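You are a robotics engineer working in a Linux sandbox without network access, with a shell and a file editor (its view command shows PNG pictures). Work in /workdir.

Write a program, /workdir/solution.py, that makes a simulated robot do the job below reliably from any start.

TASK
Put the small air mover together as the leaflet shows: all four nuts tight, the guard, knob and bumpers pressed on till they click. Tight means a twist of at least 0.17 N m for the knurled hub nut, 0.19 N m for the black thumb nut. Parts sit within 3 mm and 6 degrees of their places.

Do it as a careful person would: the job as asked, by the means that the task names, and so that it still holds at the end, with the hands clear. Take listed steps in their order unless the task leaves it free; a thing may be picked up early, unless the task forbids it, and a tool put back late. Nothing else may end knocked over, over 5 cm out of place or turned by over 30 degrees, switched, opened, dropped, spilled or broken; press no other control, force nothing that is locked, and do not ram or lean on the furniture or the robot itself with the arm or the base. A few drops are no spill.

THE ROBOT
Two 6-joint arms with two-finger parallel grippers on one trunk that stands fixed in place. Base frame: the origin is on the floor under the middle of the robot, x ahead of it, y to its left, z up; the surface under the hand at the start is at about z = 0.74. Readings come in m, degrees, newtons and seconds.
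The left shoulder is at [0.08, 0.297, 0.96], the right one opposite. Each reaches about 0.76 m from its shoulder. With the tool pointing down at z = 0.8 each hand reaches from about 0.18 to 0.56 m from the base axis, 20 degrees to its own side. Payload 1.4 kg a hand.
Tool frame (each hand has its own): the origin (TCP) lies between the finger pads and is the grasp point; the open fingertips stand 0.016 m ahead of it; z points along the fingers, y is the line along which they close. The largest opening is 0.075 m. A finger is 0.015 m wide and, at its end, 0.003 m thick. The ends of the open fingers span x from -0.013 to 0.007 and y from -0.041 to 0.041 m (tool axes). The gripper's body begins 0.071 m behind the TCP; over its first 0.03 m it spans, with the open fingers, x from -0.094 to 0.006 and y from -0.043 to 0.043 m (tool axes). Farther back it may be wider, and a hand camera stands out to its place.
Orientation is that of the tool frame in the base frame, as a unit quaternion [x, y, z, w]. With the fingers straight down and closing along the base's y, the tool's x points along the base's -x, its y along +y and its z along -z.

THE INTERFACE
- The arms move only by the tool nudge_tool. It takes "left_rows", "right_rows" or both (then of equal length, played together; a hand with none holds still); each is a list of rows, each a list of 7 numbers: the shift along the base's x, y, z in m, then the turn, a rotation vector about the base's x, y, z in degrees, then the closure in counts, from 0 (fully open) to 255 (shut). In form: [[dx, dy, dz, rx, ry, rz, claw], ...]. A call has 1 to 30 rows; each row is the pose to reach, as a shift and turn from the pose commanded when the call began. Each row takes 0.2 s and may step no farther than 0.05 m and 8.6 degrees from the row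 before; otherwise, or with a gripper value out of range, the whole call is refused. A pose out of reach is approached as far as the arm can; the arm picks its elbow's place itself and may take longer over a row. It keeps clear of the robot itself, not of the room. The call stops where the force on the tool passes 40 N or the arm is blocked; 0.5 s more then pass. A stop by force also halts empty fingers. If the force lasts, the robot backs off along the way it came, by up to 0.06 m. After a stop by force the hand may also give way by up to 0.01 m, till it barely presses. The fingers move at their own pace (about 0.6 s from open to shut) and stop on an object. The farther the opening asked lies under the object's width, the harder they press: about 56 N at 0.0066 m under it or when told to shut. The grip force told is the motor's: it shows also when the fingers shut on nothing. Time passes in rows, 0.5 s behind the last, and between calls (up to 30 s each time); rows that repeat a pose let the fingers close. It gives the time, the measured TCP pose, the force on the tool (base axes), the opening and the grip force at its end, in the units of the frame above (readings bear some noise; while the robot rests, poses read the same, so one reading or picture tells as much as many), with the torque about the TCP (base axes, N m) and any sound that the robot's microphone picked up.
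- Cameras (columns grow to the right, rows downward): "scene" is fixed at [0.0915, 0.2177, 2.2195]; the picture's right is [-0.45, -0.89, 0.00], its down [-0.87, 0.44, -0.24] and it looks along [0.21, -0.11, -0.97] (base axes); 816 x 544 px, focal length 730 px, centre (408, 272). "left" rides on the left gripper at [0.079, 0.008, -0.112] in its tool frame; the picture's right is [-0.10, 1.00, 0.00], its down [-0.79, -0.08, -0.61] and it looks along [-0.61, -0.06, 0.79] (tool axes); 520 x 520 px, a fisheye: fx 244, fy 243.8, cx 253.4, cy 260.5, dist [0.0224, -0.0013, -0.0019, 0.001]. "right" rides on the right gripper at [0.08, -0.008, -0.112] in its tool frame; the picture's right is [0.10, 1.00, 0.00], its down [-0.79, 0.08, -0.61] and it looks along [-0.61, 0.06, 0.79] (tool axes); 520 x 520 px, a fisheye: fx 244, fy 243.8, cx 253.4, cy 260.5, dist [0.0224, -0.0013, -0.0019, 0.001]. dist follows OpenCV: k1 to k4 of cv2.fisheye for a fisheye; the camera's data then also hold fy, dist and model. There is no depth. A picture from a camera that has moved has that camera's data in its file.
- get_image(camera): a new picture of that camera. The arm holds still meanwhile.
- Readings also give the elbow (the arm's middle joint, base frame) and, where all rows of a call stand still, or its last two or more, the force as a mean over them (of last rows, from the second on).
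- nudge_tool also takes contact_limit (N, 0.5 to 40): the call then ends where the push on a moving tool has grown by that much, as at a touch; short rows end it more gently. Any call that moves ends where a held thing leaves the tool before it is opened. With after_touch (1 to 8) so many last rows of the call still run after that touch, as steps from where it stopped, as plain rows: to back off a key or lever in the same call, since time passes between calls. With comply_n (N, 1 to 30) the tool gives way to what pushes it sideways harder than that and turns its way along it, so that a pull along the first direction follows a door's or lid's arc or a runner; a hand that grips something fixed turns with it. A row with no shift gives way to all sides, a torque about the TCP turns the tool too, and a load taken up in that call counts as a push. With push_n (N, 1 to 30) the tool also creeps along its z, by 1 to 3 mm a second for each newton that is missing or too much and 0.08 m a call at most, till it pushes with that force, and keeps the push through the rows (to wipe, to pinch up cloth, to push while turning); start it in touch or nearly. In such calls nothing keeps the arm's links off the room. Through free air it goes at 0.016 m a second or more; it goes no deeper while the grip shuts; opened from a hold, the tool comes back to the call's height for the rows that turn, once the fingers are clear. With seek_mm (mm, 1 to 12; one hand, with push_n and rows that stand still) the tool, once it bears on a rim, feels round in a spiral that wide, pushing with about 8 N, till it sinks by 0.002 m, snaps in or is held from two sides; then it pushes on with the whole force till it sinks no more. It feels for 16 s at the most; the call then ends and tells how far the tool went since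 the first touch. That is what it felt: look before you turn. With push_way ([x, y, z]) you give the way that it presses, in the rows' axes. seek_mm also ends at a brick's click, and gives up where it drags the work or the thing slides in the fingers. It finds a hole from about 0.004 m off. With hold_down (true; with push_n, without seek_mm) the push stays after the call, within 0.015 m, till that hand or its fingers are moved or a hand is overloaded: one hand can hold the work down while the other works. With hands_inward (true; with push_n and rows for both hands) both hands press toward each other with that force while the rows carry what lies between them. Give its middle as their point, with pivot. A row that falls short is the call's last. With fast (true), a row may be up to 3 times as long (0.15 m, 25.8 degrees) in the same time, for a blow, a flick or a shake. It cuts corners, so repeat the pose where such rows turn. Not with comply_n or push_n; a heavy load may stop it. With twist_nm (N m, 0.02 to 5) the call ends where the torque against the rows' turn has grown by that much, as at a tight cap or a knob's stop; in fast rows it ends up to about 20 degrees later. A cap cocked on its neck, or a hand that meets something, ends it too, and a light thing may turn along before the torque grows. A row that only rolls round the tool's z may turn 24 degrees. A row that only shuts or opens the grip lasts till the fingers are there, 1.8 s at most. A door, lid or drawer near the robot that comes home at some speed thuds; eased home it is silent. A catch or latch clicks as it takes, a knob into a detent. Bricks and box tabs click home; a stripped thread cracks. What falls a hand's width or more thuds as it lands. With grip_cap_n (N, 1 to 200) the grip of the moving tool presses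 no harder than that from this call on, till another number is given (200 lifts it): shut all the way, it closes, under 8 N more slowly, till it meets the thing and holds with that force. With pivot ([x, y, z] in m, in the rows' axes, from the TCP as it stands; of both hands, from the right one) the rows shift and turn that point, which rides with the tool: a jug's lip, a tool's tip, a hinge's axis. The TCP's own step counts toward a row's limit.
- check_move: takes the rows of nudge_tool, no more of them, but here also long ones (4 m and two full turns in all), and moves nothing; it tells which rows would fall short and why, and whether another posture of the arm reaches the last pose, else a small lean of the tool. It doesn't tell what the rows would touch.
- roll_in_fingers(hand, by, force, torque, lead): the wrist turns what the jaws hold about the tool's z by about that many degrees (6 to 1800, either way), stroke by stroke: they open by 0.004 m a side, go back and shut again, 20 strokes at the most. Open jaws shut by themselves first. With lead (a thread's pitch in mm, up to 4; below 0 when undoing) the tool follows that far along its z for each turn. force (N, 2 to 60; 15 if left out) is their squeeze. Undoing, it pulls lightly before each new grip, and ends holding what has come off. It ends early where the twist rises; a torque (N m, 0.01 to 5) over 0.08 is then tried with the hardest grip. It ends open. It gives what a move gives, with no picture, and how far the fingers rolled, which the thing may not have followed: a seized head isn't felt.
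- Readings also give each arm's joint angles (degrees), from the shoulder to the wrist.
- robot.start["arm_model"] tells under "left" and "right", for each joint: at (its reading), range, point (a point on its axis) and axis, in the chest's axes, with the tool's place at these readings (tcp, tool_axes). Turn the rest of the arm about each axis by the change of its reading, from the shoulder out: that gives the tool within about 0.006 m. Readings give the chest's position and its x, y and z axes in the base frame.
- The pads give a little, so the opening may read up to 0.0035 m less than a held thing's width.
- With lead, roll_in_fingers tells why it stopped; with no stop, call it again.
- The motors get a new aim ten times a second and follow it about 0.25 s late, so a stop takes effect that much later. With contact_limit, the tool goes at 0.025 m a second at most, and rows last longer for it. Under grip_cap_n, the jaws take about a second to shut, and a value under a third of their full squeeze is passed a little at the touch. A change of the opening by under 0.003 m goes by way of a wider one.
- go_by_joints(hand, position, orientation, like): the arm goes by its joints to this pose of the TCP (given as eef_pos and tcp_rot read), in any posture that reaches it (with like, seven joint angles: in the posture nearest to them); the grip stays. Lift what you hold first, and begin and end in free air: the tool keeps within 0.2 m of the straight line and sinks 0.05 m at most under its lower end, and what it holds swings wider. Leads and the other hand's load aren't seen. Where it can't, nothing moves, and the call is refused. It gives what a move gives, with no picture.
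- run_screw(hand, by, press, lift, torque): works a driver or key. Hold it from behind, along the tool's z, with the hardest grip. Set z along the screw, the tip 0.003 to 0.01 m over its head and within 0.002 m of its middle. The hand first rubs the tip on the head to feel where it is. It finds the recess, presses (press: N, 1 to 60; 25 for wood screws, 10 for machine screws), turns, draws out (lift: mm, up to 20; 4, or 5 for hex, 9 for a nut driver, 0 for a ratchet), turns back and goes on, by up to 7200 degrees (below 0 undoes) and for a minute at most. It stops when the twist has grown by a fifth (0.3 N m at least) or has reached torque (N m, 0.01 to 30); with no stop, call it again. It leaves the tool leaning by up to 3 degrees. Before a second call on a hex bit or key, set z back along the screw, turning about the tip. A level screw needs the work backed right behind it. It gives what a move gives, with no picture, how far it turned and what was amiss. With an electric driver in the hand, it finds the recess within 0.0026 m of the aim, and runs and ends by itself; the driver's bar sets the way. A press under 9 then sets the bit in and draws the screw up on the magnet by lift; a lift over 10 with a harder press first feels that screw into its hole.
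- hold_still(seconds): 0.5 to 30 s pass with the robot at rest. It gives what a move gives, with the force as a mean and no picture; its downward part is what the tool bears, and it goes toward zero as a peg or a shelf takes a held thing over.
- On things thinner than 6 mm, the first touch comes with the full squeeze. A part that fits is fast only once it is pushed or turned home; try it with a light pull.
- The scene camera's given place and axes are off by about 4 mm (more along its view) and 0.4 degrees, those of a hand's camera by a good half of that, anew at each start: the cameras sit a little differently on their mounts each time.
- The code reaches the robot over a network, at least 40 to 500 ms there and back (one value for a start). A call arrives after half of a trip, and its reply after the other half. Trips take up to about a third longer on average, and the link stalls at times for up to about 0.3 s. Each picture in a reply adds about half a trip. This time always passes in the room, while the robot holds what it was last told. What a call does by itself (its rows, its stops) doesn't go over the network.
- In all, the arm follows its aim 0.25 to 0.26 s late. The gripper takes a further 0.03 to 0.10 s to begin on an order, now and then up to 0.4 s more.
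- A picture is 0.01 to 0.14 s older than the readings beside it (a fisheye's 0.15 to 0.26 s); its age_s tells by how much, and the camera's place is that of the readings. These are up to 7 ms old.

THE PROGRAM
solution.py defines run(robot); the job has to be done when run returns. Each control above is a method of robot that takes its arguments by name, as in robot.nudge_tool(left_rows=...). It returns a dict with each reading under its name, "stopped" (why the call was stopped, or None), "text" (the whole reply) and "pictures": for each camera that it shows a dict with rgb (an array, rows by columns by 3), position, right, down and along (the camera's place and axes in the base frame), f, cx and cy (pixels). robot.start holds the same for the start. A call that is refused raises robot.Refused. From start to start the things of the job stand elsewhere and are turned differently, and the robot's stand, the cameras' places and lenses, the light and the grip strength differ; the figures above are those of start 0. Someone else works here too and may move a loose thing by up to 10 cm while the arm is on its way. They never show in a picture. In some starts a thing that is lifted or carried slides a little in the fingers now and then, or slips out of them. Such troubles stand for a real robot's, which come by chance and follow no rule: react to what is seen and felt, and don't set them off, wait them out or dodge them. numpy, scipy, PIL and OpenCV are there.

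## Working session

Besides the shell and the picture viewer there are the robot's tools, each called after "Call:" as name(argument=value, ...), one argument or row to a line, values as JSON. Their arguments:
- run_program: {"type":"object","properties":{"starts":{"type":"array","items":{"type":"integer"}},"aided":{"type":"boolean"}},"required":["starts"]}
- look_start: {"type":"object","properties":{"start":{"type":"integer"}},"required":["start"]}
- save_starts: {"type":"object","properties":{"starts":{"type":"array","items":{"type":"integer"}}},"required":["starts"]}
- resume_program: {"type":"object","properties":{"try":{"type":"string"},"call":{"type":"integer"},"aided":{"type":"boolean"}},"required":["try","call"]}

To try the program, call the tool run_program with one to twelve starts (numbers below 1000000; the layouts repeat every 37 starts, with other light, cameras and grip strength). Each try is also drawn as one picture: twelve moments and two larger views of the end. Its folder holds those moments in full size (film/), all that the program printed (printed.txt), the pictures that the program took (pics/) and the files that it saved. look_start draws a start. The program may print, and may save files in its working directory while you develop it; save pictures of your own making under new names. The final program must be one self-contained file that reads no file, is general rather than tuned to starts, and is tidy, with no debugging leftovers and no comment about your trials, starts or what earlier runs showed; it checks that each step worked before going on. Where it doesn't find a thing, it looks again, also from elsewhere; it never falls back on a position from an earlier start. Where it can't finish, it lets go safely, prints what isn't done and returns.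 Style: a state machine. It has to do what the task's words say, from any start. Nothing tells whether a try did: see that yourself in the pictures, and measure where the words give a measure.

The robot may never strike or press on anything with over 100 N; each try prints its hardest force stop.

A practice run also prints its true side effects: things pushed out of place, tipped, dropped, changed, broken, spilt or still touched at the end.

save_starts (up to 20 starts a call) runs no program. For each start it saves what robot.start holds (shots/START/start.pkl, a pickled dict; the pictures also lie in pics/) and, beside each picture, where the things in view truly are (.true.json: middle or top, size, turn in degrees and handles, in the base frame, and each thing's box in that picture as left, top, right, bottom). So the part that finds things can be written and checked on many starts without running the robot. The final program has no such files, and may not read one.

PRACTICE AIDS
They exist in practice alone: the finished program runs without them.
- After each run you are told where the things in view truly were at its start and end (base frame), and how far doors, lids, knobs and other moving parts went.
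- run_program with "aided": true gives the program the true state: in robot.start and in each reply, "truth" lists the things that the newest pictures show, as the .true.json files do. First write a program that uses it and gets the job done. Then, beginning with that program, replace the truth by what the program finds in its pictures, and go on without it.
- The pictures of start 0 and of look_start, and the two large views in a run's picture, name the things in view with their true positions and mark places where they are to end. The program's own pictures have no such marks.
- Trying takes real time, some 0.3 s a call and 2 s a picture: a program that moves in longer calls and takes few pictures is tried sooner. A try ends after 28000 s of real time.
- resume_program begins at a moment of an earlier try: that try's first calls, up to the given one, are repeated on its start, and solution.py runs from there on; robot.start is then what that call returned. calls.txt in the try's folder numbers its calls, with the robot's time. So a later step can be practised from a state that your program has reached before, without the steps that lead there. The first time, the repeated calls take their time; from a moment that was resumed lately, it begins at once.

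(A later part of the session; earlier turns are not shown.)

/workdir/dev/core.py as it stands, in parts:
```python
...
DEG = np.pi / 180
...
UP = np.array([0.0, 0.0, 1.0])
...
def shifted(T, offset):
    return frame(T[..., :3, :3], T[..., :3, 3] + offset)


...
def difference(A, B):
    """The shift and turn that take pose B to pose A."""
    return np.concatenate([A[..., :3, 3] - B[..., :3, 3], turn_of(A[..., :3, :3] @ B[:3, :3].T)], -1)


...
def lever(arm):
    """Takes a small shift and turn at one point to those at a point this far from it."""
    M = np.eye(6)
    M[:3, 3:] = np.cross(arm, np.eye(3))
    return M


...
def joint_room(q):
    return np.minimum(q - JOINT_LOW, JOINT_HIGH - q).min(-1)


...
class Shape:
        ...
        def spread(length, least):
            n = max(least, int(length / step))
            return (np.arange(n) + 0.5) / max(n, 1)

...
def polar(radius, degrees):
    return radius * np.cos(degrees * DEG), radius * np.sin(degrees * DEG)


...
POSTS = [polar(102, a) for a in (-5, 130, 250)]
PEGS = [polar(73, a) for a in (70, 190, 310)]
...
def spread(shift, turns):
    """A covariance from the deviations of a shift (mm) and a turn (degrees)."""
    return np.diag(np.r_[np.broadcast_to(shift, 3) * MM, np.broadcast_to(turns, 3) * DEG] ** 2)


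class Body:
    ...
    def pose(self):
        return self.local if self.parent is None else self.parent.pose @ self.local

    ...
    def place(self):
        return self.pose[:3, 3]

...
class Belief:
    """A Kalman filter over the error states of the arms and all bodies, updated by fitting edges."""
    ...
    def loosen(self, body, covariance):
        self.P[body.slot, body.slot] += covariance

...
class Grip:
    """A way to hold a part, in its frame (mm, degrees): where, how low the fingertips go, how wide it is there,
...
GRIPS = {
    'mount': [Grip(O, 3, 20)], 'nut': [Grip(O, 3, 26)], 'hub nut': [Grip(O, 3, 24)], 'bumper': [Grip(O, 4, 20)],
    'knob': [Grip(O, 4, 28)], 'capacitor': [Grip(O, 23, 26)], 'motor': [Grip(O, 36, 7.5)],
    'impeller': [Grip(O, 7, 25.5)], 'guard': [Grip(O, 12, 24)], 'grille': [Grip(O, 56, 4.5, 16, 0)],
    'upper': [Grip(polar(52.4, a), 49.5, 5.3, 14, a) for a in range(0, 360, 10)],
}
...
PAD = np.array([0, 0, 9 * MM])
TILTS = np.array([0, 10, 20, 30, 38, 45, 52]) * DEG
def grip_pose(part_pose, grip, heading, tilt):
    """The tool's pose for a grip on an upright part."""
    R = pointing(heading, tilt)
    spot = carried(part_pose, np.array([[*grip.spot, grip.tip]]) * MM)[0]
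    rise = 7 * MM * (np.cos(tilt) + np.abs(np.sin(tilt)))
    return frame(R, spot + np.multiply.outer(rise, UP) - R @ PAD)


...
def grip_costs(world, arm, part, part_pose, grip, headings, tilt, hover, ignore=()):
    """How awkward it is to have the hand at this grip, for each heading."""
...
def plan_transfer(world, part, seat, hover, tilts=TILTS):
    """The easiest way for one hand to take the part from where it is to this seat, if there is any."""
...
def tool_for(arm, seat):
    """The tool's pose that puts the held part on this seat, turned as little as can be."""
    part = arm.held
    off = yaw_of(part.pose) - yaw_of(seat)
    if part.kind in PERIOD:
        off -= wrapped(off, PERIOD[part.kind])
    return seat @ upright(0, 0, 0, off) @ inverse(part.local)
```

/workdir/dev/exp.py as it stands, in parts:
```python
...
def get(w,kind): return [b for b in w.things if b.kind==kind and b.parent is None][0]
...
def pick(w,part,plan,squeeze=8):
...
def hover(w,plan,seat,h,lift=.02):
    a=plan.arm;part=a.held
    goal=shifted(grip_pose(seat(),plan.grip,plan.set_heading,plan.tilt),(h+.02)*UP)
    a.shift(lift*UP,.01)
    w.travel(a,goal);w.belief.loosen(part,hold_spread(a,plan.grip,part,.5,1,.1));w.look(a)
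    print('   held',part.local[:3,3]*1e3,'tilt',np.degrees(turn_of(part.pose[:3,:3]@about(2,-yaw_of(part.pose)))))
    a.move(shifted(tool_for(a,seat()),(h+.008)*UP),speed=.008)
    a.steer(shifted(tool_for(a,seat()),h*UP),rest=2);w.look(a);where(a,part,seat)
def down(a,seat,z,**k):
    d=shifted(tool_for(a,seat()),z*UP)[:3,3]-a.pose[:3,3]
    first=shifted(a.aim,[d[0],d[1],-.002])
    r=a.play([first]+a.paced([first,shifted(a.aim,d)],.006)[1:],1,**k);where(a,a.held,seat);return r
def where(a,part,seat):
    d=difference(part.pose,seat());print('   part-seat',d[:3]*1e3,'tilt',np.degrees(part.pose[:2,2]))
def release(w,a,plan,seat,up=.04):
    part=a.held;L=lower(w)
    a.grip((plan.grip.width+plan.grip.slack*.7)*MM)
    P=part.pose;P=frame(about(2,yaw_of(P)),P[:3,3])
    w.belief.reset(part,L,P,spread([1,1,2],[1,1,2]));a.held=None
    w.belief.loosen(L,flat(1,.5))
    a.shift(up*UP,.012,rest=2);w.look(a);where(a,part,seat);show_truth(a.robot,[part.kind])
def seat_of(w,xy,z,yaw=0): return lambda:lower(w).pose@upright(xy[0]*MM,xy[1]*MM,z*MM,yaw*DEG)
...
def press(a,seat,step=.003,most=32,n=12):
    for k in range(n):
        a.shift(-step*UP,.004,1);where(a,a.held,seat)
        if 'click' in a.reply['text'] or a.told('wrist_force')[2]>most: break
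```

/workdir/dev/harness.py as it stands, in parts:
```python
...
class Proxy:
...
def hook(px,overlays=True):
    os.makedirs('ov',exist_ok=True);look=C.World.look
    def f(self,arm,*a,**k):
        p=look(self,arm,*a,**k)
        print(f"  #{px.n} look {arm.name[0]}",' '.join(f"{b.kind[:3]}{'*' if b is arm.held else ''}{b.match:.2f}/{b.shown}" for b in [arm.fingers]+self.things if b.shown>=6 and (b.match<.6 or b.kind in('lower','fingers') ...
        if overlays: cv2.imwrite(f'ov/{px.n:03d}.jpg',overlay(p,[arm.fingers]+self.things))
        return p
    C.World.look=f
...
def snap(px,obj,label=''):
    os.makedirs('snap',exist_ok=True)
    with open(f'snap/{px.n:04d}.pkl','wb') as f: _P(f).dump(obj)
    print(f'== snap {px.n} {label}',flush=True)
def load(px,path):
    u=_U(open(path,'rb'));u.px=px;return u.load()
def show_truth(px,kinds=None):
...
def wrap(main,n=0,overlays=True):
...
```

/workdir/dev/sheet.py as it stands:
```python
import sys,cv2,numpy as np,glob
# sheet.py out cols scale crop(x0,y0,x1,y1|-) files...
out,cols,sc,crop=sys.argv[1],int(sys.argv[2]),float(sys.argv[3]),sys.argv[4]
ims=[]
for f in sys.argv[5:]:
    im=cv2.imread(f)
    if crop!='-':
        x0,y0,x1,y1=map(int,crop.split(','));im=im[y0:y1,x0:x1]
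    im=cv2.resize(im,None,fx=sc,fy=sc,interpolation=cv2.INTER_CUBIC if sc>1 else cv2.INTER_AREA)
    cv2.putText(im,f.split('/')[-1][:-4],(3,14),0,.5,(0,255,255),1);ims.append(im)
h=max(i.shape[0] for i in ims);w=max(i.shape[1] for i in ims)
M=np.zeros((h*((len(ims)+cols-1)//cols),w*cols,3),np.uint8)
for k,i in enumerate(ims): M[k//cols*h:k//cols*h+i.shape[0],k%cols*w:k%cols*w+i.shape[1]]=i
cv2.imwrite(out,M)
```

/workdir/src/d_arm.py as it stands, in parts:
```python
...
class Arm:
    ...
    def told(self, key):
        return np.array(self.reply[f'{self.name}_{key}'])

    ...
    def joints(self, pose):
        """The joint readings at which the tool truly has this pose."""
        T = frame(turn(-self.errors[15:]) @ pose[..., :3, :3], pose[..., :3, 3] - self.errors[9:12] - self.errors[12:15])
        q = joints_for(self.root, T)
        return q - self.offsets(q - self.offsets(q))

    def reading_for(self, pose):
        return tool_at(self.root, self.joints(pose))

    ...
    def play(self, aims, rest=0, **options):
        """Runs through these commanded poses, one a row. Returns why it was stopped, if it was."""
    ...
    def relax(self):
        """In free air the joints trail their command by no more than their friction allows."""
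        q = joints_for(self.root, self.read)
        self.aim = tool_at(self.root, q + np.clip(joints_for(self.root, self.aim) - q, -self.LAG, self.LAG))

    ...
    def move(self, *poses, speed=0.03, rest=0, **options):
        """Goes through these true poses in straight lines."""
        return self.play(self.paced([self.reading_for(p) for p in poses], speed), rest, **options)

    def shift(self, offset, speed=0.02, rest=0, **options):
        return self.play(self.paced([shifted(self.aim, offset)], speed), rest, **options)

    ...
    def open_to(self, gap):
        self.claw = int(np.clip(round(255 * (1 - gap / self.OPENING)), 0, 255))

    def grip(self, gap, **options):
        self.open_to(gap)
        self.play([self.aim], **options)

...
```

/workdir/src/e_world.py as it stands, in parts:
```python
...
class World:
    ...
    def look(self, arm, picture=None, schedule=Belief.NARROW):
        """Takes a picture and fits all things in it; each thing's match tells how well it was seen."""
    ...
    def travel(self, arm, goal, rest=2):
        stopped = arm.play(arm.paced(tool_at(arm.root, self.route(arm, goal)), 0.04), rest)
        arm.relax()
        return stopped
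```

View /workdir/v/a.png

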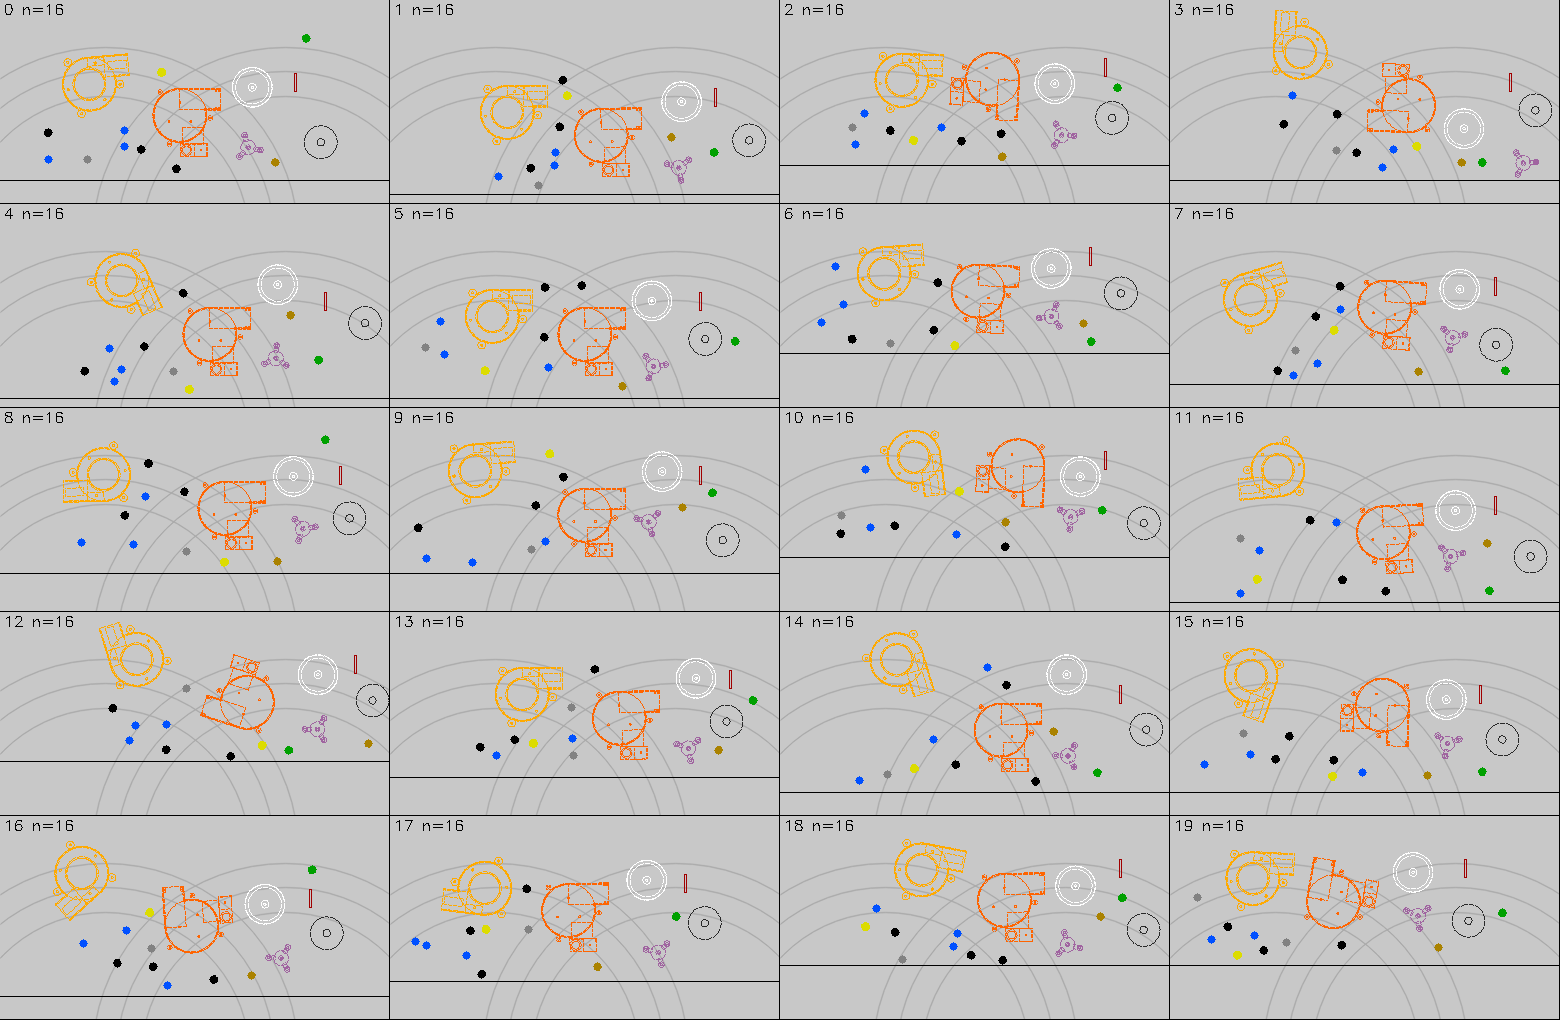

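```bash
cd /workdir/runs; for d in 005_start5 006_start38 007_start1; do echo == $d; ls $d | tr '\n' ' '; echo; grep -n -i -E "drag|wall" $d/solution.py | head -5; done; cat 006_start38/solution.py | tail -40 | cut -c1-220; tail -40 006_start38/printed.txt | cut -c1-220
```

```text
== 005_start5
calls.txt film film.png log.pkl pics printed.txt solution.py 
== 006_start38
calls.txt film film.png log.pkl out.txt pics printed.txt solution.py 
== 007_start1
pics 
import sys;sys.path.insert(0,'/workdir/dev')
from models import *
def run(robot):
    D=Dev(robot);print('began',time.time())
    th=robot.start['truth'];L=place([t for t in th if t['name']=='lower fan shell'][0],'lower')
    def go(h,p,az,tilt,**k):
        T=T_of(toolR(az,tilt),p);D.move(h,T,**k);D.show(h)
    sys.stdout=open("out.txt","w")
    if True:
        # pictures of the left gripper by the right camera
        go('left',[.38,.05,.90],0,0);go('right',[.36,-.06,.93],80,35);D.pic('right');D.pic('scene')
        go('left',[.38,.05,.90],-70,0);D.pic('right');D.pic('scene')
        go('left',[.38,.08,.90],60,0);D.pic('right')
        go('left',[.33,.3,.93],0,0,claw=255,hold=5);D.pic('left')
        go('left',[.33,.3,.93],0,0,claw=180,hold=5);D.pic('left')
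        go('right',[.33,-.2,.93],0,0,claw=255,hold=5);D.pic('right')
        go('right',[.33,-.2,.93],0,0,claw=180,hold=5);D.pic('right')
        p=np.array([.43,-.15,.88]);go('right',p,20,0)
        for ax in range(3):
            for d in(1,1,1,1,-1,-1,-1,-1,-1,-1,2):
                p[ax]+=d*1e-3;print('step',ax,d,end=' ');go('right',p,20,0)
    else:
        c=L[:3,3];p=c+[0,0,0]+L[:3,:3]@[.09*np.cos(1.57),.088,0]
        go('left',[.3,.35,.97],0,0)
        p=c+L[:3,:3]@[-.088,0,0];print(p)
        go('left',p+[0,0,.15],0,0);go('left',p+[0,0,.025],0,0,step=.02);go('left',p+[0,0,.025],0,0,claw=255,hold=6)
        print(D.r['text'])
        go('left',p+[0,0,.04],0,0,step=.005,hold=3);D.pic('scene');print(D.r['text']);print(D.r['truth'][0])
        go('left',p+[0.0,0.07,.04],-40,0,step=.01,turn=3,hold=3);print(D.r['text'])
        go('left',p+[0.0,0.07,.025],-40,0,step=.005,hold=3)
        go('left',p+[0.0,0.07,.025],-40,0,claw=0,hold=5)
        go('left',p+[0.0,0.07,.16],-40,0)
    D.save()
    print('real',time.time()-D.t0)
    sys.stdout.flush()
began 1797870065.2528422grep: 007_start1/solution.py: No such file or directory
```

```bash
cd /workdir/runs; cut -c1-200 005_start5/printed.txt | head -60 | grep -v -E "elbow|joint|chest|^right_|^clock|^$" ; cat 005_start5/calls.txt | tail -12 | cut -c1-150
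```

```text
began 1797869935.7920523
1  t 1.6 p [0.2974 0.3493 0.9699] err mm [-2.6 -0.7 -0.1] deg [0.1 0.3 1.5] F [-3.7, 0.1, -2.0] M [0.0, 0.03, 0.02] gap 0.0749  1.2s
[0.425  0.0875 0.74  ]
2  t 3.8 p [0.4278 0.0865 0.8899] err mm [ 2.8 -1.  -0.1] deg [-1. -1. -1.] F [-3.5, 2.8, -0.4] M [0.03, -0.01, -0.05] gap 0.0749  2.1s
3  t 5.8 p [0.4244 0.0875 0.7763] err mm [-0.6  0.  11.3] deg [-0.1  0.2 -0.5] F [-4.6, 2.7, 16.7] M [-0.59, -1.5, 0.1] gap 0.0746  1.5s
4  t 8.4 p [0.4306 0.0805 0.7746] err mm [ 5.6 -7.   9.6] deg [-1.3 -1.4 -1.7] F [-2.7, -3.4, 16.5] M [0.8, -1.21, -0.36] gap 0.007  3.3s
left_eef_pos: [0.4306, 0.0805, 0.7746]
left_tcp_rot: [0.015, 1.0, -0.011, 0.012]
left_wrist_force: [-2.7, -3.4, 16.5]
left_mean force: [-3.84, -3.8, 16.47]
left_wrist_torque: [0.8, -1.21, -0.36]
left_finger_gap: 0.007
left_grip_force: 54.1
5  t 10.4 p [0.4302 0.0808 0.7776] err mm [ 5.2 -6.7 -2.4] deg [-1.4 -1.5 -1.7] F [-1.4, -5.4, -2.2] M [0.7, -0.56, -0.44] gap 0.007  2.5s
left_eef_pos: [0.4302, 0.0808, 0.7776]
left_tcp_rot: [0.015, 1.0, -0.012, 0.013]
left_wrist_force: [-1.4, -5.4, -2.2]
left_mean force: [-1.36, -5.84, -1.51]
left_wrist_torque: [0.7, -0.56, -0.44]
left_finger_gap: 0.007
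left_grip_force: 54.0
{'name': 'lower fan shell', 'centre': [0.427, -0.035, 0.796], 'size': [0.225, 0.228, 0.104], 'yaw': -77.0, 'tilt': 3, 'foot_top_z': [0.738, 0.853]}
7  t 14.6 p [0.4391 0.1424 0.7757] err mm [ 14.1 -15.1  -4.3] deg [-3.  -3.7  4.9] F [3.7, -6.2, -6.8] M [0.14, -0.13, 0.78] gap 0.0063  6.0s
left_eef_pos: [0.4391, 0.1424, 0.7757]
left_tcp_rot: [0.301, 0.953, -0.014, 0.039]
left_wrist_force: [3.7, -6.2, -6.8]
left_mean force: [5.2, -6.46, -5.78]
left_wrist_torque: [0.14, -0.13, 0.78]
left_finger_gap: 0.0063
1 1.6 s nudge_tool
2 3.8 s nudge_tool
3 5.8 s nudge_tool
4 8.4 s nudge_tool
5 10.4 s nudge_tool
6 10.5 s get_image
7 14.6 s nudge_tool
8 16.6 s nudge_tool
9 18.8 s nudge_tool
10 20.3 s nudge_tool
```

```bash
cd /workdir/dev; cat >> harness.py <<'E'
def readlog(p):
    f=open(p,'rb');L=[]
    while True:
        try: L.append(pickle.load(f))
        except (EOFError,pickle.UnpicklingError): return L
class Replay:
    class Refused(Exception): pass
    def __init__(s,folder,n=None):
        s.L=readlog(f'/workdir/runs/{folder}/log.pkl');s.k=0 if n is None else [e['n'] for e in s.L].index(n);s.start=s.L[s.k]['r']
    def __getattr__(s,name):
        if name.startswith('__'): raise AttributeError(name)
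        def f(**k):
            s.k+=1;e=s.L[s.k]
            assert e['name']==name,(e['n'],e['name'],name)
            return e['r']
        return f
E
mkdir -p /workdir/tmp; cd /workdir/tmp; cat > r1.py <<'E'
import sys;sys.path.insert(0,'/workdir/dev')
from exp import *
import exp
px=Proxy(Replay('012_start1',280),280);hook(px)
w=load(px,'/workdir/runs/012_start1/snap/0280.pkl')
part=get(w,'upper');seat=seat_of(w,O,42)
plan=plan_transfer(w,part,seat(),.042);a=plan.arm
pick(w,part,plan)
goal=shifted(grip_pose(seat(),plan.grip,plan.set_heading,plan.tilt),(.042)*UP)
a.shift(.02*UP,.01);w.travel(a,goal)
M=lever(part.local[:3,3]-PAD);w.belief.loosen(part,M@spread([1,.3,1],[6,4,2])@M.T)
w.look(a,None,Belief.WIDE);print(np.degrees(part.pose[:2,2]),np.degrees(difference(part.pose,seat())[3:]),np.degrees(a.errors[:9]))
a.shift(.02*UP,.01);a.shift(.02*UP,.01);w.look(a);where(a,part,seat)
E
python r1.py | cut -c1-200; python ../dev/sheet.py ../v/a.png 2 0.75 - ov/290.jpg ov/293.jpg
```

```text
  #281 t538 r 13r [-196.86 -299.07   95.15] 25d c202.0  -> [ 270.9 -479.2  961.5] F[ 3.  -1.8  1.5] Mz-0.05 g16.1/0  
PICK upper left tilt 20.0 hd -18.883727009874605 -19.160749144863964 cost 8.67 Grip(spot=(np.float64(-49.2398933291816), np.float64(17.92185551026505)), tip=49.5, width=5.3, slack=14, across=160)
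  #282 t541 l 13r [ 295.28 -188.69 -121.35] 46d c189.0  -> [565.3 271.3 836.8] F[-6.7  0.   0.6] Mz0.06 g19.5/0  
  #283 look l fin0.84/38 low0.80/67
  #284 t543 l 3r [  2.51   0.95 -17.53] 0d c189.0  -> [567.9 272.3 820.8] F[-1.1 -0.4  2.8] Mz0.05 g19.5/0  
  #285 t544 l 5r [ -0.07  -1.03 -16.39] 0d c189.0  -> [569.  272.4 805.2] F[-1.2 -0.9  2.4] Mz0.03 g19.5/0  
   off [-1.09 -1.22 -0.69]
  #286 look l fin0.83/37 low0.80/30 upp0.80/462
  #287 t546 l 1r [0. 0. 0.] 0d c255.0  -> [568.9 271.2 804.3] F[ 6.  -1.1  6. ] Mz0.04 g4.8/56  
   held [ 21.62 -52.4   63.64]
  #288 t547 l 4r [ 0.  0. 20.] 0d c255.0  -> [568.2 271.6 815.3] F[ 0.3 -1.  -5.3] Mz0.02 g4.6/55  
  #289 t551 l 14r [-141.2  -264.59   67.97] 3d c255.0  -> [423.3   9.7 893. ] F[0.1 0.7 5.3] Mz-0.13 g4.9/56  
  #290 look l fin0.84/37 low0.71/205 imp0.53/54 gri0.79/19 upp*0.80/481 kno0.86/14
[9.16 2.93] [-2.95  8.95 -0.65] [-0.03 -0.66 -0.21 -4.9   0.93 -0.35  0.68  0.83  0.7 ]
  #291 t554 l 4r [ 0.  0. 20.] 0d c255.0  -> [426.3   4.3 877.3] F[-1.1  0.3  1. ] Mz0.05 g5.2/56  
  #292 t555 l 4r [ 0.  0. 20.] 0d c255.0  -> [425.9   5.7 866.1] F[-0.9  0.   0. ] Mz0.11 g4.6/56  
  #293 look l fin0.83/36 low0.39/175 imp0.49/65 cap0.85/17 upp*0.18/461 hub0.42/23 kno0.76/23
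   part-seat [-5.59 -1.27 22.2 ] tilt [4.74 2.18]
```

View /workdir/v/a.png

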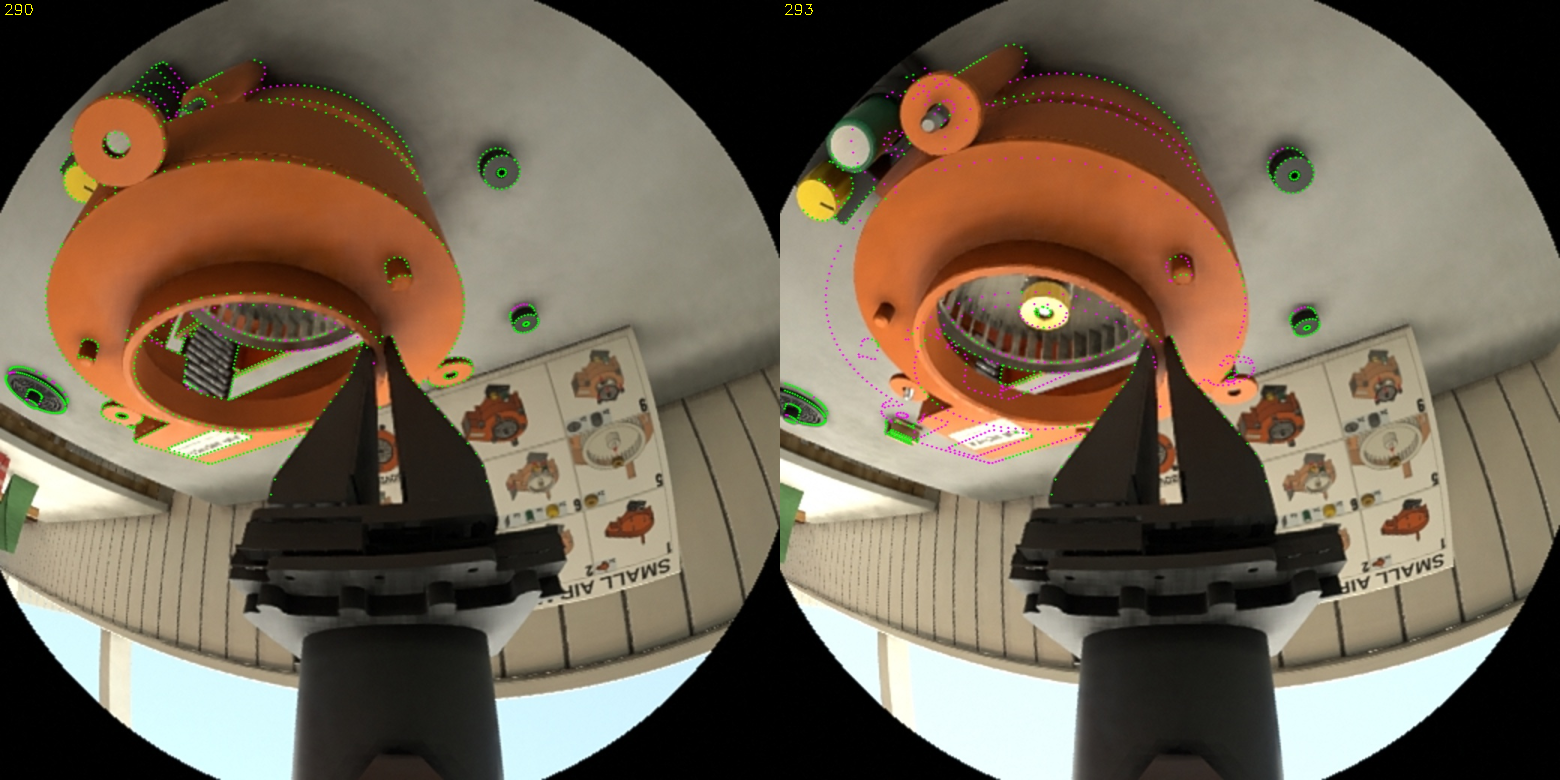

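```bash
cd /workdir; cat > solution.py <<'E'
import sys;sys.path.insert(0,'/workdir/dev')
from exp import *
def loose(w,part):
    M=lever(part.local[:3,3]-PAD);w.belief.loosen(part,M@spread([1,.3,1],[3,4,2])@M.T)
def stroke_plan(w,a,part,seat,tilts):
    H=np.arange(-180,180,5)*DEG;best=None
    for t in tilts:
        ok=np.isfinite(grip_costs(w,a,part,seat,GRIPS[part.kind][0],H,t,.01))
        ok&=joint_room(a.joints(grip_pose(seat,GRIPS[part.kind][0],H,t)))>5*DEG
        lab,n=ndimage.label(ok)
        if n:
            i=np.flatnonzero(lab==1+np.bincount(lab)[1:].argmax());r=H[i[-1]]-H[i[0]]-1.5*t
            if best is None or r>best[0]: best=r,t,H[i[-1]],H[i[0]]
    return best[1:]
def screw(w,a,part,seat,tilt,h0,h1,z,px):
    g=GRIPS[part.kind][0]
    def rows(p,q,step):
        n=int(np.ceil(abs(q-p)/step));H=p+(q-p)*np.arange(1,n+1)/n
        return list(a.reading_for(grip_pose(shifted(seat(),z*UP),g,H,tilt)))
    def heading():
        y=a.pose[:3,1];return np.arctan2(-y[0],y[1])
    total=0
    for k in range(45):
        a.open_to(.036);a.play([a.aim]);a.play(rows(heading(),h0,20*DEG),1,fast=True)
        if k%4==0: w.belief.loosen(part,spread([.1,.1,2],[.1,.1,1]));w.look(a);where(a,part,seat);show_truth(px,['nut']);print('total',total/DEG,'z',z)
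        a.open_to(0);a.play([a.aim],grip_cap_n=15)
        r=a.play(rows(h0,h1,(20 if tilt<15*DEG else 15)*DEG),1,fast=True,twist_nm=.15);d=h0-heading();total+=d;z=max(0,z-d/6.283*.001)
        if r: break
    print('total',total/DEG)
    a.open_to(.036);a.play([a.aim],grip_cap_n=200);a.play(rows(heading(),h0-20*DEG,20*DEG),1,fast=True);a.grip(0)
    for tw in(.25,.15):
        r=a.play(rows(heading(),heading()-60*DEG,3*DEG),1,twist_nm=tw);print('heading',heading()/DEG,(h0-20*DEG)/DEG,a.told('wrist_torque'))
    a.grip(.036);a.shift(.04*UP,rest=1);a.relax();w.look(a);show_truth(px,['nut'])
def main(px):
    w=load(px,'/workdir/runs/012_start1/snap/0280.pkl')
    GRIPS['upper']=[Grip(polar(68.5,a),33,43,18,a) for a in(150,160,170)]
    part=get(w,'upper');seat=seat_of(w,O,42)
    plan=plan_transfer(w,part,seat(),.06);a=plan.arm
    pick(w,part,plan)
    a.shift(.025*UP,.01,rest=1);loose(w,part);w.look(a,None,Belief.WIDE);where(a,part,seat)
    w.travel(a,shifted(tool_for(a,seat()),.055*UP));loose(w,part);w.look(a,None,Belief.WIDE);where(a,part,seat)
    a.move(shifted(tool_for(a,seat()),.035*UP),speed=.008,rest=2);loose(w,part);w.look(a);where(a,part,seat)
    a.move(shifted(tool_for(a,seat()),.024*UP),speed=.008,rest=2);loose(w,part);w.look(a);where(a,part,seat)
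    down(a,seat,0);press(a,seat,most=8,n=3);loose(w,part);w.look(a);where(a,part,seat)
    release(w,a,plan,seat,.05);snap(px,w,'upper')
    for xy,tilts in((POSTS[1],TILTS),(POSTS[2],TILTS[4:5]),(POSTS[0],TILTS[2:3])):
        seat=seat_of(w,xy,89)
        part=min([b for b in w.things if b.kind=='nut' and b.parent is None],key=lambda b:b.place[0])
        plan=plan_transfer(w,part,seat(),.04);a=plan.arm
        pick(w,part,plan);hover(w,plan,seat,.020);down(a,seat,.008);press(a,seat,most=7,n=3)
        z=part.place[2]-seat()[2,3];release(w,a,plan,seat,.02)
        z=part.place[2]-seat()[2,3]
        tilt,h0,h1=stroke_plan(w,a,part,seat(),tilts);print('stroke',tilt/DEG,h0/DEG,h1/DEG)
        G=grip_pose(shifted(seat(),z*UP),GRIPS['nut'][0],h0,tilt)
        w.travel(a,shifted(G,.025*UP));w.look(a);G=grip_pose(shifted(seat(),z*UP),GRIPS['nut'][0],h0,tilt);a.move(G,speed=.008)
        screw(w,a,part,seat,tilt,h0,h1,z,px);snap(px,w,'nut')
    for kind,xy,z,h in(('bumper',PEGS[1],89,.014),('guard',O,92,.018)):
        seat=seat_of(w,xy,z);part=get(w,kind)
        plan=plan_transfer(w,part,seat(),.04);a=plan.arm
        pick(w,part,plan);hover(w,plan,seat,h);down(a,seat,.004)
        for k in range(10):
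            if 'snap' in a.reply['text'] or a.told('wrist_force')[2]>28: break
            a.shift(-.003*UP,.004,1);where(a,part,seat)
        a.play([a.read],1)
        release(w,a,plan,seat);snap(px,w,kind)
run=wrap(main,280)
E
```

```text
(no output)
```

Call:
resume_program(
  try="012_start1",
  call=280,
  aided=true,
)

```text
start 1: the program ran to its end; ended at 1399 s after 482 calls; force stops 1, the hardest at 40 N; side effects: none; picture: runs/013_start1/film.png
truly, at the start (base frame, m): lower fan shell middle [0.385, -0.078, 0.792], turned -89.0 degrees; rubber motor mount middle [0.308, 0.101, 0.747], turned -76.0 degrees; rubber motor mount middle [0.271, 0.29, 0.747], turned -141.0 degrees; rubber motor mount middle [0.353, 0.097, 0.747], turned -170.0 degrees; fan motor middle [0.307, -0.321, 0.771], turned -140.0 degrees; white impeller middle [0.521, -0.322, 0.754], turned -103.0 degrees; green capacitor middle [0.352, -0.43, 0.763], turned 79.0 degrees; snout grille middle [0.535, -0.435, 0.784], turned -90.0 degrees; upper fan shell middle [0.476, 0.237, 0.771], turned -90.0 degrees; knurled hub nut middle [0.403, -0.288, 0.747], turned -176.0 degrees; inlet guard middle [0.392, -0.547, 0.753], turned -70.0 degrees; yellow speed knob middle [0.541, 0.059, 0.749], turned -60.0 degrees; black thumb nut middle [0.3, 0.181, 0.748], turned -179.0 degrees; black thumb nut middle [0.593, 0.074, 0.748], turned 66.0 degrees; black thumb nut middle [0.437, 0.084, 0.748], turned -37.0 degrees; rubber bumper middle [0.243, 0.154, 0.749], turned -41.0 degrees
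truly, at the end (base frame, m): lower fan shell middle [0.391, -0.072, 0.792], turned -92.0 degrees; fan motor middle [0.426, -0.05, 0.792], turned -91.0 degrees; white impeller middle [0.415, -0.05, 0.803], turned -51.0 degrees; green capacitor middle [0.299, -0.068, 0.779], turned 146.0 degrees; snout grille middle [0.466, -0.177, 0.786], turned -92.0 degrees; upper fan shell middle [0.405, -0.072, 0.815], turned -92.0 degrees; knurled hub nut middle [0.415, -0.05, 0.819], turned 167.0 degrees; inlet guard middle [0.392, -0.547, 0.753], turned -70.0 degrees; yellow speed knob middle [0.298, -0.117, 0.783], turned -74.0 degrees; black thumb nut middle [0.481, -0.028, 0.844], turned 76.0 degrees; black thumb nut middle [0.404, -0.151, 0.845], turned -9.0 degrees; black thumb nut middle [0.285, -0.009, 0.748], turned -27.0 degrees; rubber bumper middle [0.243, 0.154, 0.749], turned -41.0 degrees; rubber bumper middle [0.313, 0.335, 0.749], turned -119.0 degrees; rubber bumper middle [0.23, -0.046, 0.749], turned -119.0 degrees; air mover leaflet middle [0.768, -0.009, 0.873], turned -87.0 degrees
           ~~~~^^^^
TypeError: 'NoneType' object is not subscriptable
END calls 762 real 2055 cpu 57
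```

```bash
cd /workdir; cut -c1-210 runs/013_start1/out.txt | sed 's/ stops so far.*//' | head -75
```

```text
  #281 t538 r 13r [-196.86 -299.07   95.15] 25d c202.0  -> [ 270.8 -479.1  960.9] F[ 2.7 -1.5  0.4] Mz-0.02 g16.0/0  
PICK upper left tilt 20.0 hd -18.883727009874605 -19.160749144863964 cost 1.6 Grip(spot=(np.float64(-64.36894452383471), np.float64(23.428379817808317)), tip=33, width=43, slack=18, across=160)
  #282 t541 l 13r [ 300.56 -173.99 -121.17] 46d c48.0  -> [570.3 286.6 837.5] F[-9.5 -0.3  1. ] Mz0.05 g60.6/0  
  #283 look l fin0.84/37 low0.81/49
  #284 t542 l 3r [  1.28   1.22 -18.73] 0d c48.0  -> [572.9 287.1 821. ] F[-0.1  0.6  1.8] Mz0.02 g60.6/0  
  #285 t544 l 7r [  0.55  -0.9  -32.89] 0d c48.0  -> [573.7 286.  787.7] F[-1.6 -0.4  1.4] Mz0.03 g60.6/0  
   off [-0.18  0.06  0.64]
  #286 look l fin0.84/34 low0.85/13 upp0.77/436
  #287 t546 l 1r [0. 0. 0.] 0d c136.0  -> [574.3 287.2 786.7] F[-9.4  0.4  2.2] Mz0.04 g41.0/44  
   held [ 14.88 -68.5   47.68]
  #288 t548 l 5r [ 0.  0. 25.] 0d c136.0  -> [573.6 287.1 804.1] F[-1.2 -0.6 -5.5] Mz0.01 g41.0/45  
  #289 look l fin0.85/32 low0.75/17 upp*0.78/448
   part-seat [144.42 277.38 -26.72] tilt [1.04 0.02]
  #290 t552 l 13r [-142.25 -265.07   75.67] 3d c136.0  -> [426.9  25.9 887. ] F[-1.7  0.8  0.4] Mz-0.07 g40.8/43  
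  #291 look l fin0.81/30 low0.71/213 imp0.46/25 cap0.79/10 gri0.82/32 upp*0.78/438
   part-seat [-10.92   6.24  55.38] tilt [ 4.16 -1.39]
  #292 t555 l 6r [  3.7   -2.6  -19.42] 4d c136.0  -> [434.1  21.8 864.4] F[ 2.5 -1.6 -3.3] Mz-0.01 g40.8/42  
  #293 look l fin0.83/30 low0.68/181 imp0.29/33 gri0.84/23 upp*0.75/445 kno0.83/6
   part-seat [ 2.11  0.57 36.44] tilt [0.9  1.59]
  #294 t557 l 5r [ -1.53  -0.92 -10.87] 2d c136.0  -> [430.7  22.4 855.3] F[-0.1  0.1  0. ] Mz-0.04 g40.8/42  
  #295 look l fin0.83/30 low0.62/157 imp0.38/50 gri0.86/6 upp*0.75/444 kno0.78/14
   part-seat [-0.73  2.9  25.54] tilt [ 0.14 -0.22]
  #296 t560 l 7r [  0.23  -2.51 -25.87] 0d c136.0  -> [431.3  19.6 831.4] F[0.5 1.7 3.7] Mz-0.03 g40.8/42  
   part-seat [ 0.62 -0.54  1.33] tilt [-0.14  0.02]
  #297 t562 l 3r [ 0.  0. -3.] 0d c136.0  -> [431.4  19.5 830.6] F[0.1 2.6 8.3] Mz-0.01 g40.6/42  
   part-seat [ 0.62 -0.62  0.5 ] tilt [-0.03 -0.  ]
  #298 look l fin0.85/32 low0.56/148 imp0.36/49 cap0.86/8 upp*0.73/373 hub0.56/34 kno0.74/8
   part-seat [-0.01 -0.47  1.75] tilt [0.35 0.21]
  #299 t564 l 1r [0. 0. 0.] 0d c66.0  -> [434.5  17.  827.3] F[-4.6  4.1  0.2] Mz0.0 g55.5/0  
  #300 t566 l 8r [ 0.  0. 50.] 0d c66.0  -> [436.1  15.8 872.9] F[ 0.2  0.3 -2.6] Mz-0.02 g55.5/0  
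  #301 look l fin0.81/38 low0.61/178 imp0.56/73 cap0.76/24 upp0.77/467 hub0.56/48 kno0.76/18
   part-seat [ 0.67 -0.93  2.41] tilt [0.23 0.37]
  TRUTH lower [408.89 -54.28 740.  ] yaw -89 ; upper [ 2.36 -0.02 44.  ] yaw-0 tilt0
== snap 301 upper
  #302 t572 l 17r [-156.03  439.76   85.11] 47d c66.0  -> [277.  454.1 960.5] F[2.8 1.6 1.4] Mz-0.01 g55.5/0  
PICK nut right tilt 20.0 hd 50.0 50.0 cost 2.84 Grip(spot=(0, 0), tip=3, width=26, slack=14, across=None)
  #303 t577 r 25r [  22.8   665.66 -164.49] 76d c119.0  -> [291.2 187.3 798.9] F[ 0.1 -1.6  2.3] Mz0.03 g39.8/0  
  #304 look r fin0.85/38 low0.71/16 nut0.66/50 bum0.66/25
  #305 t579 r 3r [ -0.31   0.91 -15.89] 1d c119.0  -> [291.6 187.3 782.9] F[ 0.3 -1.5  1.5] Mz0.05 g39.8/0  
  #306 t580 r 4r [  0.1    2.39 -14.37] 0d c119.0  -> [291.8 189.8 768.5] F[-0.8 -0.9  1.1] Mz0.04 g39.8/0  
   off [-0.04 -0.05 -0.14]
  #307 look r fin0.84/38 nut0.59/50 nut0.55/43 bum0.69/27
  #308 t582 r 1r [0. 0. 0.] 0d c194.0  -> [291.9 190.8 768.4] F[-3.2 -7.2  1.2] Mz0.02 g24.8/55  
   held [ 3.94  0.   18.68]
  #309 t584 r 4r [ 0.  0. 20.] 0d c194.0  -> [292.  191.2 780.6] F[ 1.9  0.6 -3.4] Mz0.05 g24.8/56  
  #310 t587 r 12r [ 189.14 -177.14  112.08] 2d c194.0  -> [480.7  11.8 894.7] F[ 5.3  4.7 -1. ] Mz-0.04 g24.8/55  
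  #311 look r fin0.85/38 low0.41/17 imp0.59/22 upp0.83/229 hub0.67/39 nut*0.46/43
   held [ 3.47 -0.13 18.55] tilt [-0.01  0.09  0.  ]
  #312 t589 r 3r [  0.8    0.04 -14.43] 1d c194.0  -> [482.   12.6 886.5] F[-0.4 -1.4  1.4] Mz-0.02 g24.8/55  
  #313 t590 r 5r [ -0.05   2.05 -11.66] 0d c194.0  -> [482.3  14.9 875.3] F[-0.2 -0.4  2.4] Mz-0.01 g24.8/54  
  #314 look r fin0.79/37 imp0.67/42 upp0.82/224 hub0.62/40 nut*0.47/39
   part-seat [ 1.46 -0.52 22.07] tilt [-0.41 -0.42]
  #315 t593 r 5r [ -1.23   0.69 -14.03] 0d c194.0  -> [479.5  14.4 865.9] F[ 2.3  1.2 13.3] Mz-0.02 g24.8/55  
   part-seat [-1.72 -0.69 12.54] tilt [-0.15 -0.29]
  #316 t594 r 3r [ 0.  0. -3.] 0d c194.0  -> [479.7  14.4 865.5] F[-2.6 -3.  13.9] Mz0.02 g24.8/55  
   part-seat [-1.43 -0.65 12.11] tilt [-0.55 -0.5 ]
  #317 t595 r 1r [0. 0. 0.] 0d c133.0  -> [482.3  16.7 857.7] F[-7.3 -5.6 -1.3] Mz-0.01 g35.7/0  
  #318 t597 r 5r [ 0.  0. 20.] 0d c133.0  -> [482.3  16.6 873.6] F[-1.3 -1.2 -2.7] Mz0.04 g35.7/0  
  #319 look r fin0.82/38 imp0.69/42 upp0.76/202 hub0.61/39 nut0.15/30
   part-seat [0.7  1.03 0.59] tilt [ 0.   -0.06]
  TRUTH lower [408.89 -54.28 740.  ] yaw -89 ; nut [-51.05  71.01  87.  ] yaw-146 tilt90 ; nut [-137.77   30.52    0.  ] yaw52 tilt0
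stroke 20.0 65.0 20.0
  #320 t600 r 6r [ 1.24 -2.88  7.53] 16d c133.0  -> [482.7  14.  879.9] F[8.3 5.5 0.2] Mz-0.08 g35.7/0  
  #321 look r fin0.85/38 low0.00/8 imp0.73/49 upp0.74/214 hub0.60/46 nut0.15/32
  #322 t602 r 4r [  2.93  -1.24 -22.37] 0d c133.0  -> [484.3  12.  862.4] F[0.6 0.6 2.1] Mz-0.03 g35.7/0  
  #323 t603 r 1r [0. 0. 0.] 0d c133.0  -> [483.8  12.  861. ] F[3.3 3.4 1.9] Mz-0.09 g35.7/0  
  #324 t604 r 2r [-0.14  0.23  0.05] 0d c133.0 {'fast': True} -> [483.9  12.  860.9] F[3.1 2.  1.7] Mz-0.04 g35.7/0  
  #325 look r fin0.85/38 low0.04/13 imp0.76/53 upp0.74/208 hub0.54/46 nut0.22/25
   part-seat [ 0.54  1.19 -2.88] tilt [0.2  0.43]
  TRUTH lower [408.89 -54.28 740.  ] yaw -89 ; nut [-51.05  71.01  87.  ] yaw-146 tilt90 ; nut [-137.77   30.52    0.  ] yaw52 tilt0
total 0.0 z 0.0005928528593469595
  #326 t608 r 1r [0. 0. 0.] 0d c255.0 {'grip_cap_n': 15} -> [484.8  14.2 861.6] F[-8.4 -5.3  0.8] Mz-0.02 g5.6/18  
  #327 t610 r 4r [-1.82  1.68 -1.25] 45d c255.0 {'fast': True, 'twist_nm': 0.15} -> [483.3  17.3 860.8] F[-6.  -5.3  0.9] Mz0.08 g5.5/17  
  #328 t612 r 1r [0. 0. 0.] 0d c133.0  -> [484.1  16.8 861.9] F[-6.7 -6.3 -1.1] Mz0.07 g35.3/0  
  #329 t613 r 4r [ 1.34 -0.99  0.86] 45d c133.0 {'fast': True} -> [486.6  13.8 862.7] F[-7.7 -5.2 -0.2] Mz-0.03 g35.3/0  
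```

```bash
cd /workdir; grep -E "TRUTH|total|stroke|snap|STOP|heard|PICK|heading" runs/013_start1/out.txt | sed 's/ stops so far.*//; s/TRUTH lower/L/' | cut -c1-170 | awk 'NR>12' | head -100; tail -12 runs/013_start1/out.txt | cut -c1-200
```

```text
  L [408.89 -54.28 740.  ] yaw -89 ; nut [-35.09  68.73  87.  ] yaw172 tilt90 ; nut [-137.77   30.52    0.  ] yaw52 tilt0
total 527.5508446496901 z 0
  L [408.89 -54.28 740.  ] yaw -89 ; nut [-35.09  68.73  87.  ] yaw172 tilt90 ; nut [-137.77   30.52    0.  ] yaw52 tilt0
total 703.0820738183461 z 0
  L [408.89 -54.28 740.  ] yaw -89 ; nut [-35.09  68.73  87.  ] yaw172 tilt90 ; nut [-137.77   30.52    0.  ] yaw52 tilt0
total 878.7607245568997 z 0
  L [408.89 -54.28 740.  ] yaw -89 ; nut [-34.09  68.72  87.  ] yaw172 tilt90 ; nut [-137.77   30.52    0.  ] yaw52 tilt0
total 1055.1443563906864 z 0
  L [408.89 -54.28 740.  ] yaw -89 ; nut [-35.09  68.73  87.  ] yaw172 tilt90 ; nut [-137.77   30.52    0.  ] yaw52 tilt0
total 1231.4701236819258 z 0
  L [408.89 -54.28 740.  ] yaw -89 ; nut [-32.1   67.68  87.  ] yaw172 tilt90 ; nut [-137.77   30.52    0.  ] yaw52 tilt0
total 1407.1290615082387 z 0
  L [408.89 -54.28 740.  ] yaw -89 ; nut [-32.1   67.68  87.  ] yaw172 tilt90 ; nut [-137.77   30.52    0.  ] yaw52 tilt0
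total 1582.7740866292197 z 0
  L [408.89 -54.28 740.  ] yaw -89 ; nut [-32.1   67.68  87.  ] yaw172 tilt90 ; nut [-137.77   30.52    0.  ] yaw52 tilt0
total 1758.606837008253 z 0
  L [408.89 -54.28 740.  ] yaw -89 ; nut [-32.1   67.68  87.  ] yaw172 tilt90 ; nut [-137.77   30.52    0.  ] yaw52 tilt0
total 1934.07783350396 z 0
total 1977.9883510985421
heading -13.764621541078519 45.0 [0.12 0.05 0.17]
heading -51.28550557085268 45.0 [ 0.99 -1.39  0.04]
  L [417.1  -47.56 740.  ] yaw -92 ; nut [-31.91  66.83  87.  ] yaw172 tilt90 ; nut [-132.18   15.3     0.  ] yaw55 tilt0
== snap 522 nut
PICK nut left tilt 29.999999999999996 hd -90.0 -29.999999999999996 cost 3.33 Grip(spot=(0, 0), tip=3, width=26, slack=14, across=None)
  L [417.1  -47.56 740.  ] yaw -92 ; nut [-21.85  65.18  87.  ] yaw167 tilt90 ; nut [ -30.9  -134.26   -2.  ] yaw66 tilt13
stroke 38.0 -29.999999999999996 -55.0
  L [417.1  -47.56 740.  ] yaw -92 ; nut [-21.85  65.18  87.  ] yaw167 tilt90 ; nut [ -33.93 -133.36    0.  ] yaw65 tilt0
total 0.0 z 0.00132145991854149
  L [417.1  -48.56 740.  ] yaw -92 ; nut [-22.85  65.14  87.  ] yaw167 tilt90 ; nut [ -34.93 -133.4     0.  ] yaw65 tilt0
total 94.90441467998384 z 0.0010578287692746176
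  L [417.1  -48.56 740.  ] yaw -92 ; nut [-22.85  65.14  87.  ] yaw167 tilt90 ; nut [ -34.93 -133.4     0.  ] yaw65 tilt0
total 191.11662940871472 z 0.0007905647349515019
  L [416.1  -48.56 740.  ] yaw -92 ; nut [-22.85  65.14  87.  ] yaw167 tilt90 ; nut [ -34.96 -132.4     0.  ] yaw65 tilt0
total 287.8026031233787 z 0.0005219846646319764
  L [416.1  -48.56 740.  ] yaw -92 ; nut [-22.85  65.14  87.  ] yaw167 tilt90 ; nut [ -34.96 -132.4     0.  ] yaw65 tilt0
total 384.1810831508241 z 0.0002542587686353955
  L [416.1  -48.56 740.  ] yaw -92 ; nut [-22.85  65.14  87.  ] yaw167 tilt90 ; nut [ -34.96 -132.4     0.  ] yaw65 tilt0
total 480.84876138208875 z 0
  L [416.1  -48.56 740.  ] yaw -92 ; nut [-22.85  65.14  87.  ] yaw167 tilt90 ; nut [ -34.96 -132.4     0.  ] yaw65 tilt0
total 577.3066496847472 z 0
  L [416.1  -48.56 740.  ] yaw -92 ; nut [-22.85  65.14  87.  ] yaw168 tilt90 ; nut [ -34.96 -132.4     0.  ] yaw65 tilt0
total 674.2542379510181 z 0
  L [416.1  -48.56 740.  ] yaw -92 ; nut [-22.85  65.14  87.  ] yaw168 tilt90 ; nut [ -34.96 -132.4     0.  ] yaw65 tilt0
total 771.1456222355179 z 0
  L [416.1  -48.56 740.  ] yaw -92 ; nut [-22.85  65.14  87.  ] yaw168 tilt90 ; nut [ -34.96 -132.4     0.  ] yaw65 tilt0
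total 867.8147603416147 z 0
  L [416.1  -48.56 740.  ] yaw -92 ; nut [-22.81  64.14  87.  ] yaw168 tilt90 ; nut [ -34.96 -132.4     0.  ] yaw65 tilt0
total 964.9163060481993 z 0
  L [415.7  -49.13 740.  ] yaw -91 ; nut [-22.26  64.92  87.  ] yaw167 tilt90 ; nut [ -37.84 -131.38    0.  ] yaw64 tilt0
total 1061.4365101737171 z 0
total 1085.2258603690718
heading -109.61980902422566 -49.99999999999999 [ 0.06 -0.01  0.15]
heading -150.65181198459138 -49.99999999999999 [-0.18 -0.07  0.11]
  L [415.7  -49.13 740.  ] yaw -91 ; nut [-22.26  64.92  87.  ] yaw167 tilt90 ; nut [ -37.84 -131.38    0.  ] yaw64 tilt0
== snap 743 nut
PICK nut left tilt 38.0 hd 0.0 -80.0 cost 4.53 Grip(spot=(0, 0), tip=3, width=26, slack=14, across=None)
  L [416.1  -49.56 740.  ] yaw -92 ; nut [-23.81  64.11  87.  ] yaw168 tilt90 ; nut [101.8   -8.55  98.  ] yaw83 tilt0 ; nut [ -35.96 -132.43    0.  ] yaw65 tilt0
    tilt,h0,h1=stroke_plan(w,a,part,seat(),tilts);print('stroke',tilt/DEG,h0/DEG,h1/DEG)
  File "solution.py", line 14, in stroke_plan
Traceback (most recent call last):
  File "/workdir/dev/harness.py", line 80, in run
    try: main(px)
         ~~~~^^^^
  File "solution.py", line 53, in main
    tilt,h0,h1=stroke_plan(w,a,part,seat(),tilts);print('stroke',tilt/DEG,h0/DEG,h1/DEG)
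               ~~~~~~~~~~~^^^^^^^^^^^^^^^^^^^^^^^
  File "solution.py", line 14, in stroke_plan
    return best[1:]
           ~~~~^^^^
TypeError: 'NoneType' object is not subscriptable
END calls 762 real 2055 cpu 57
```

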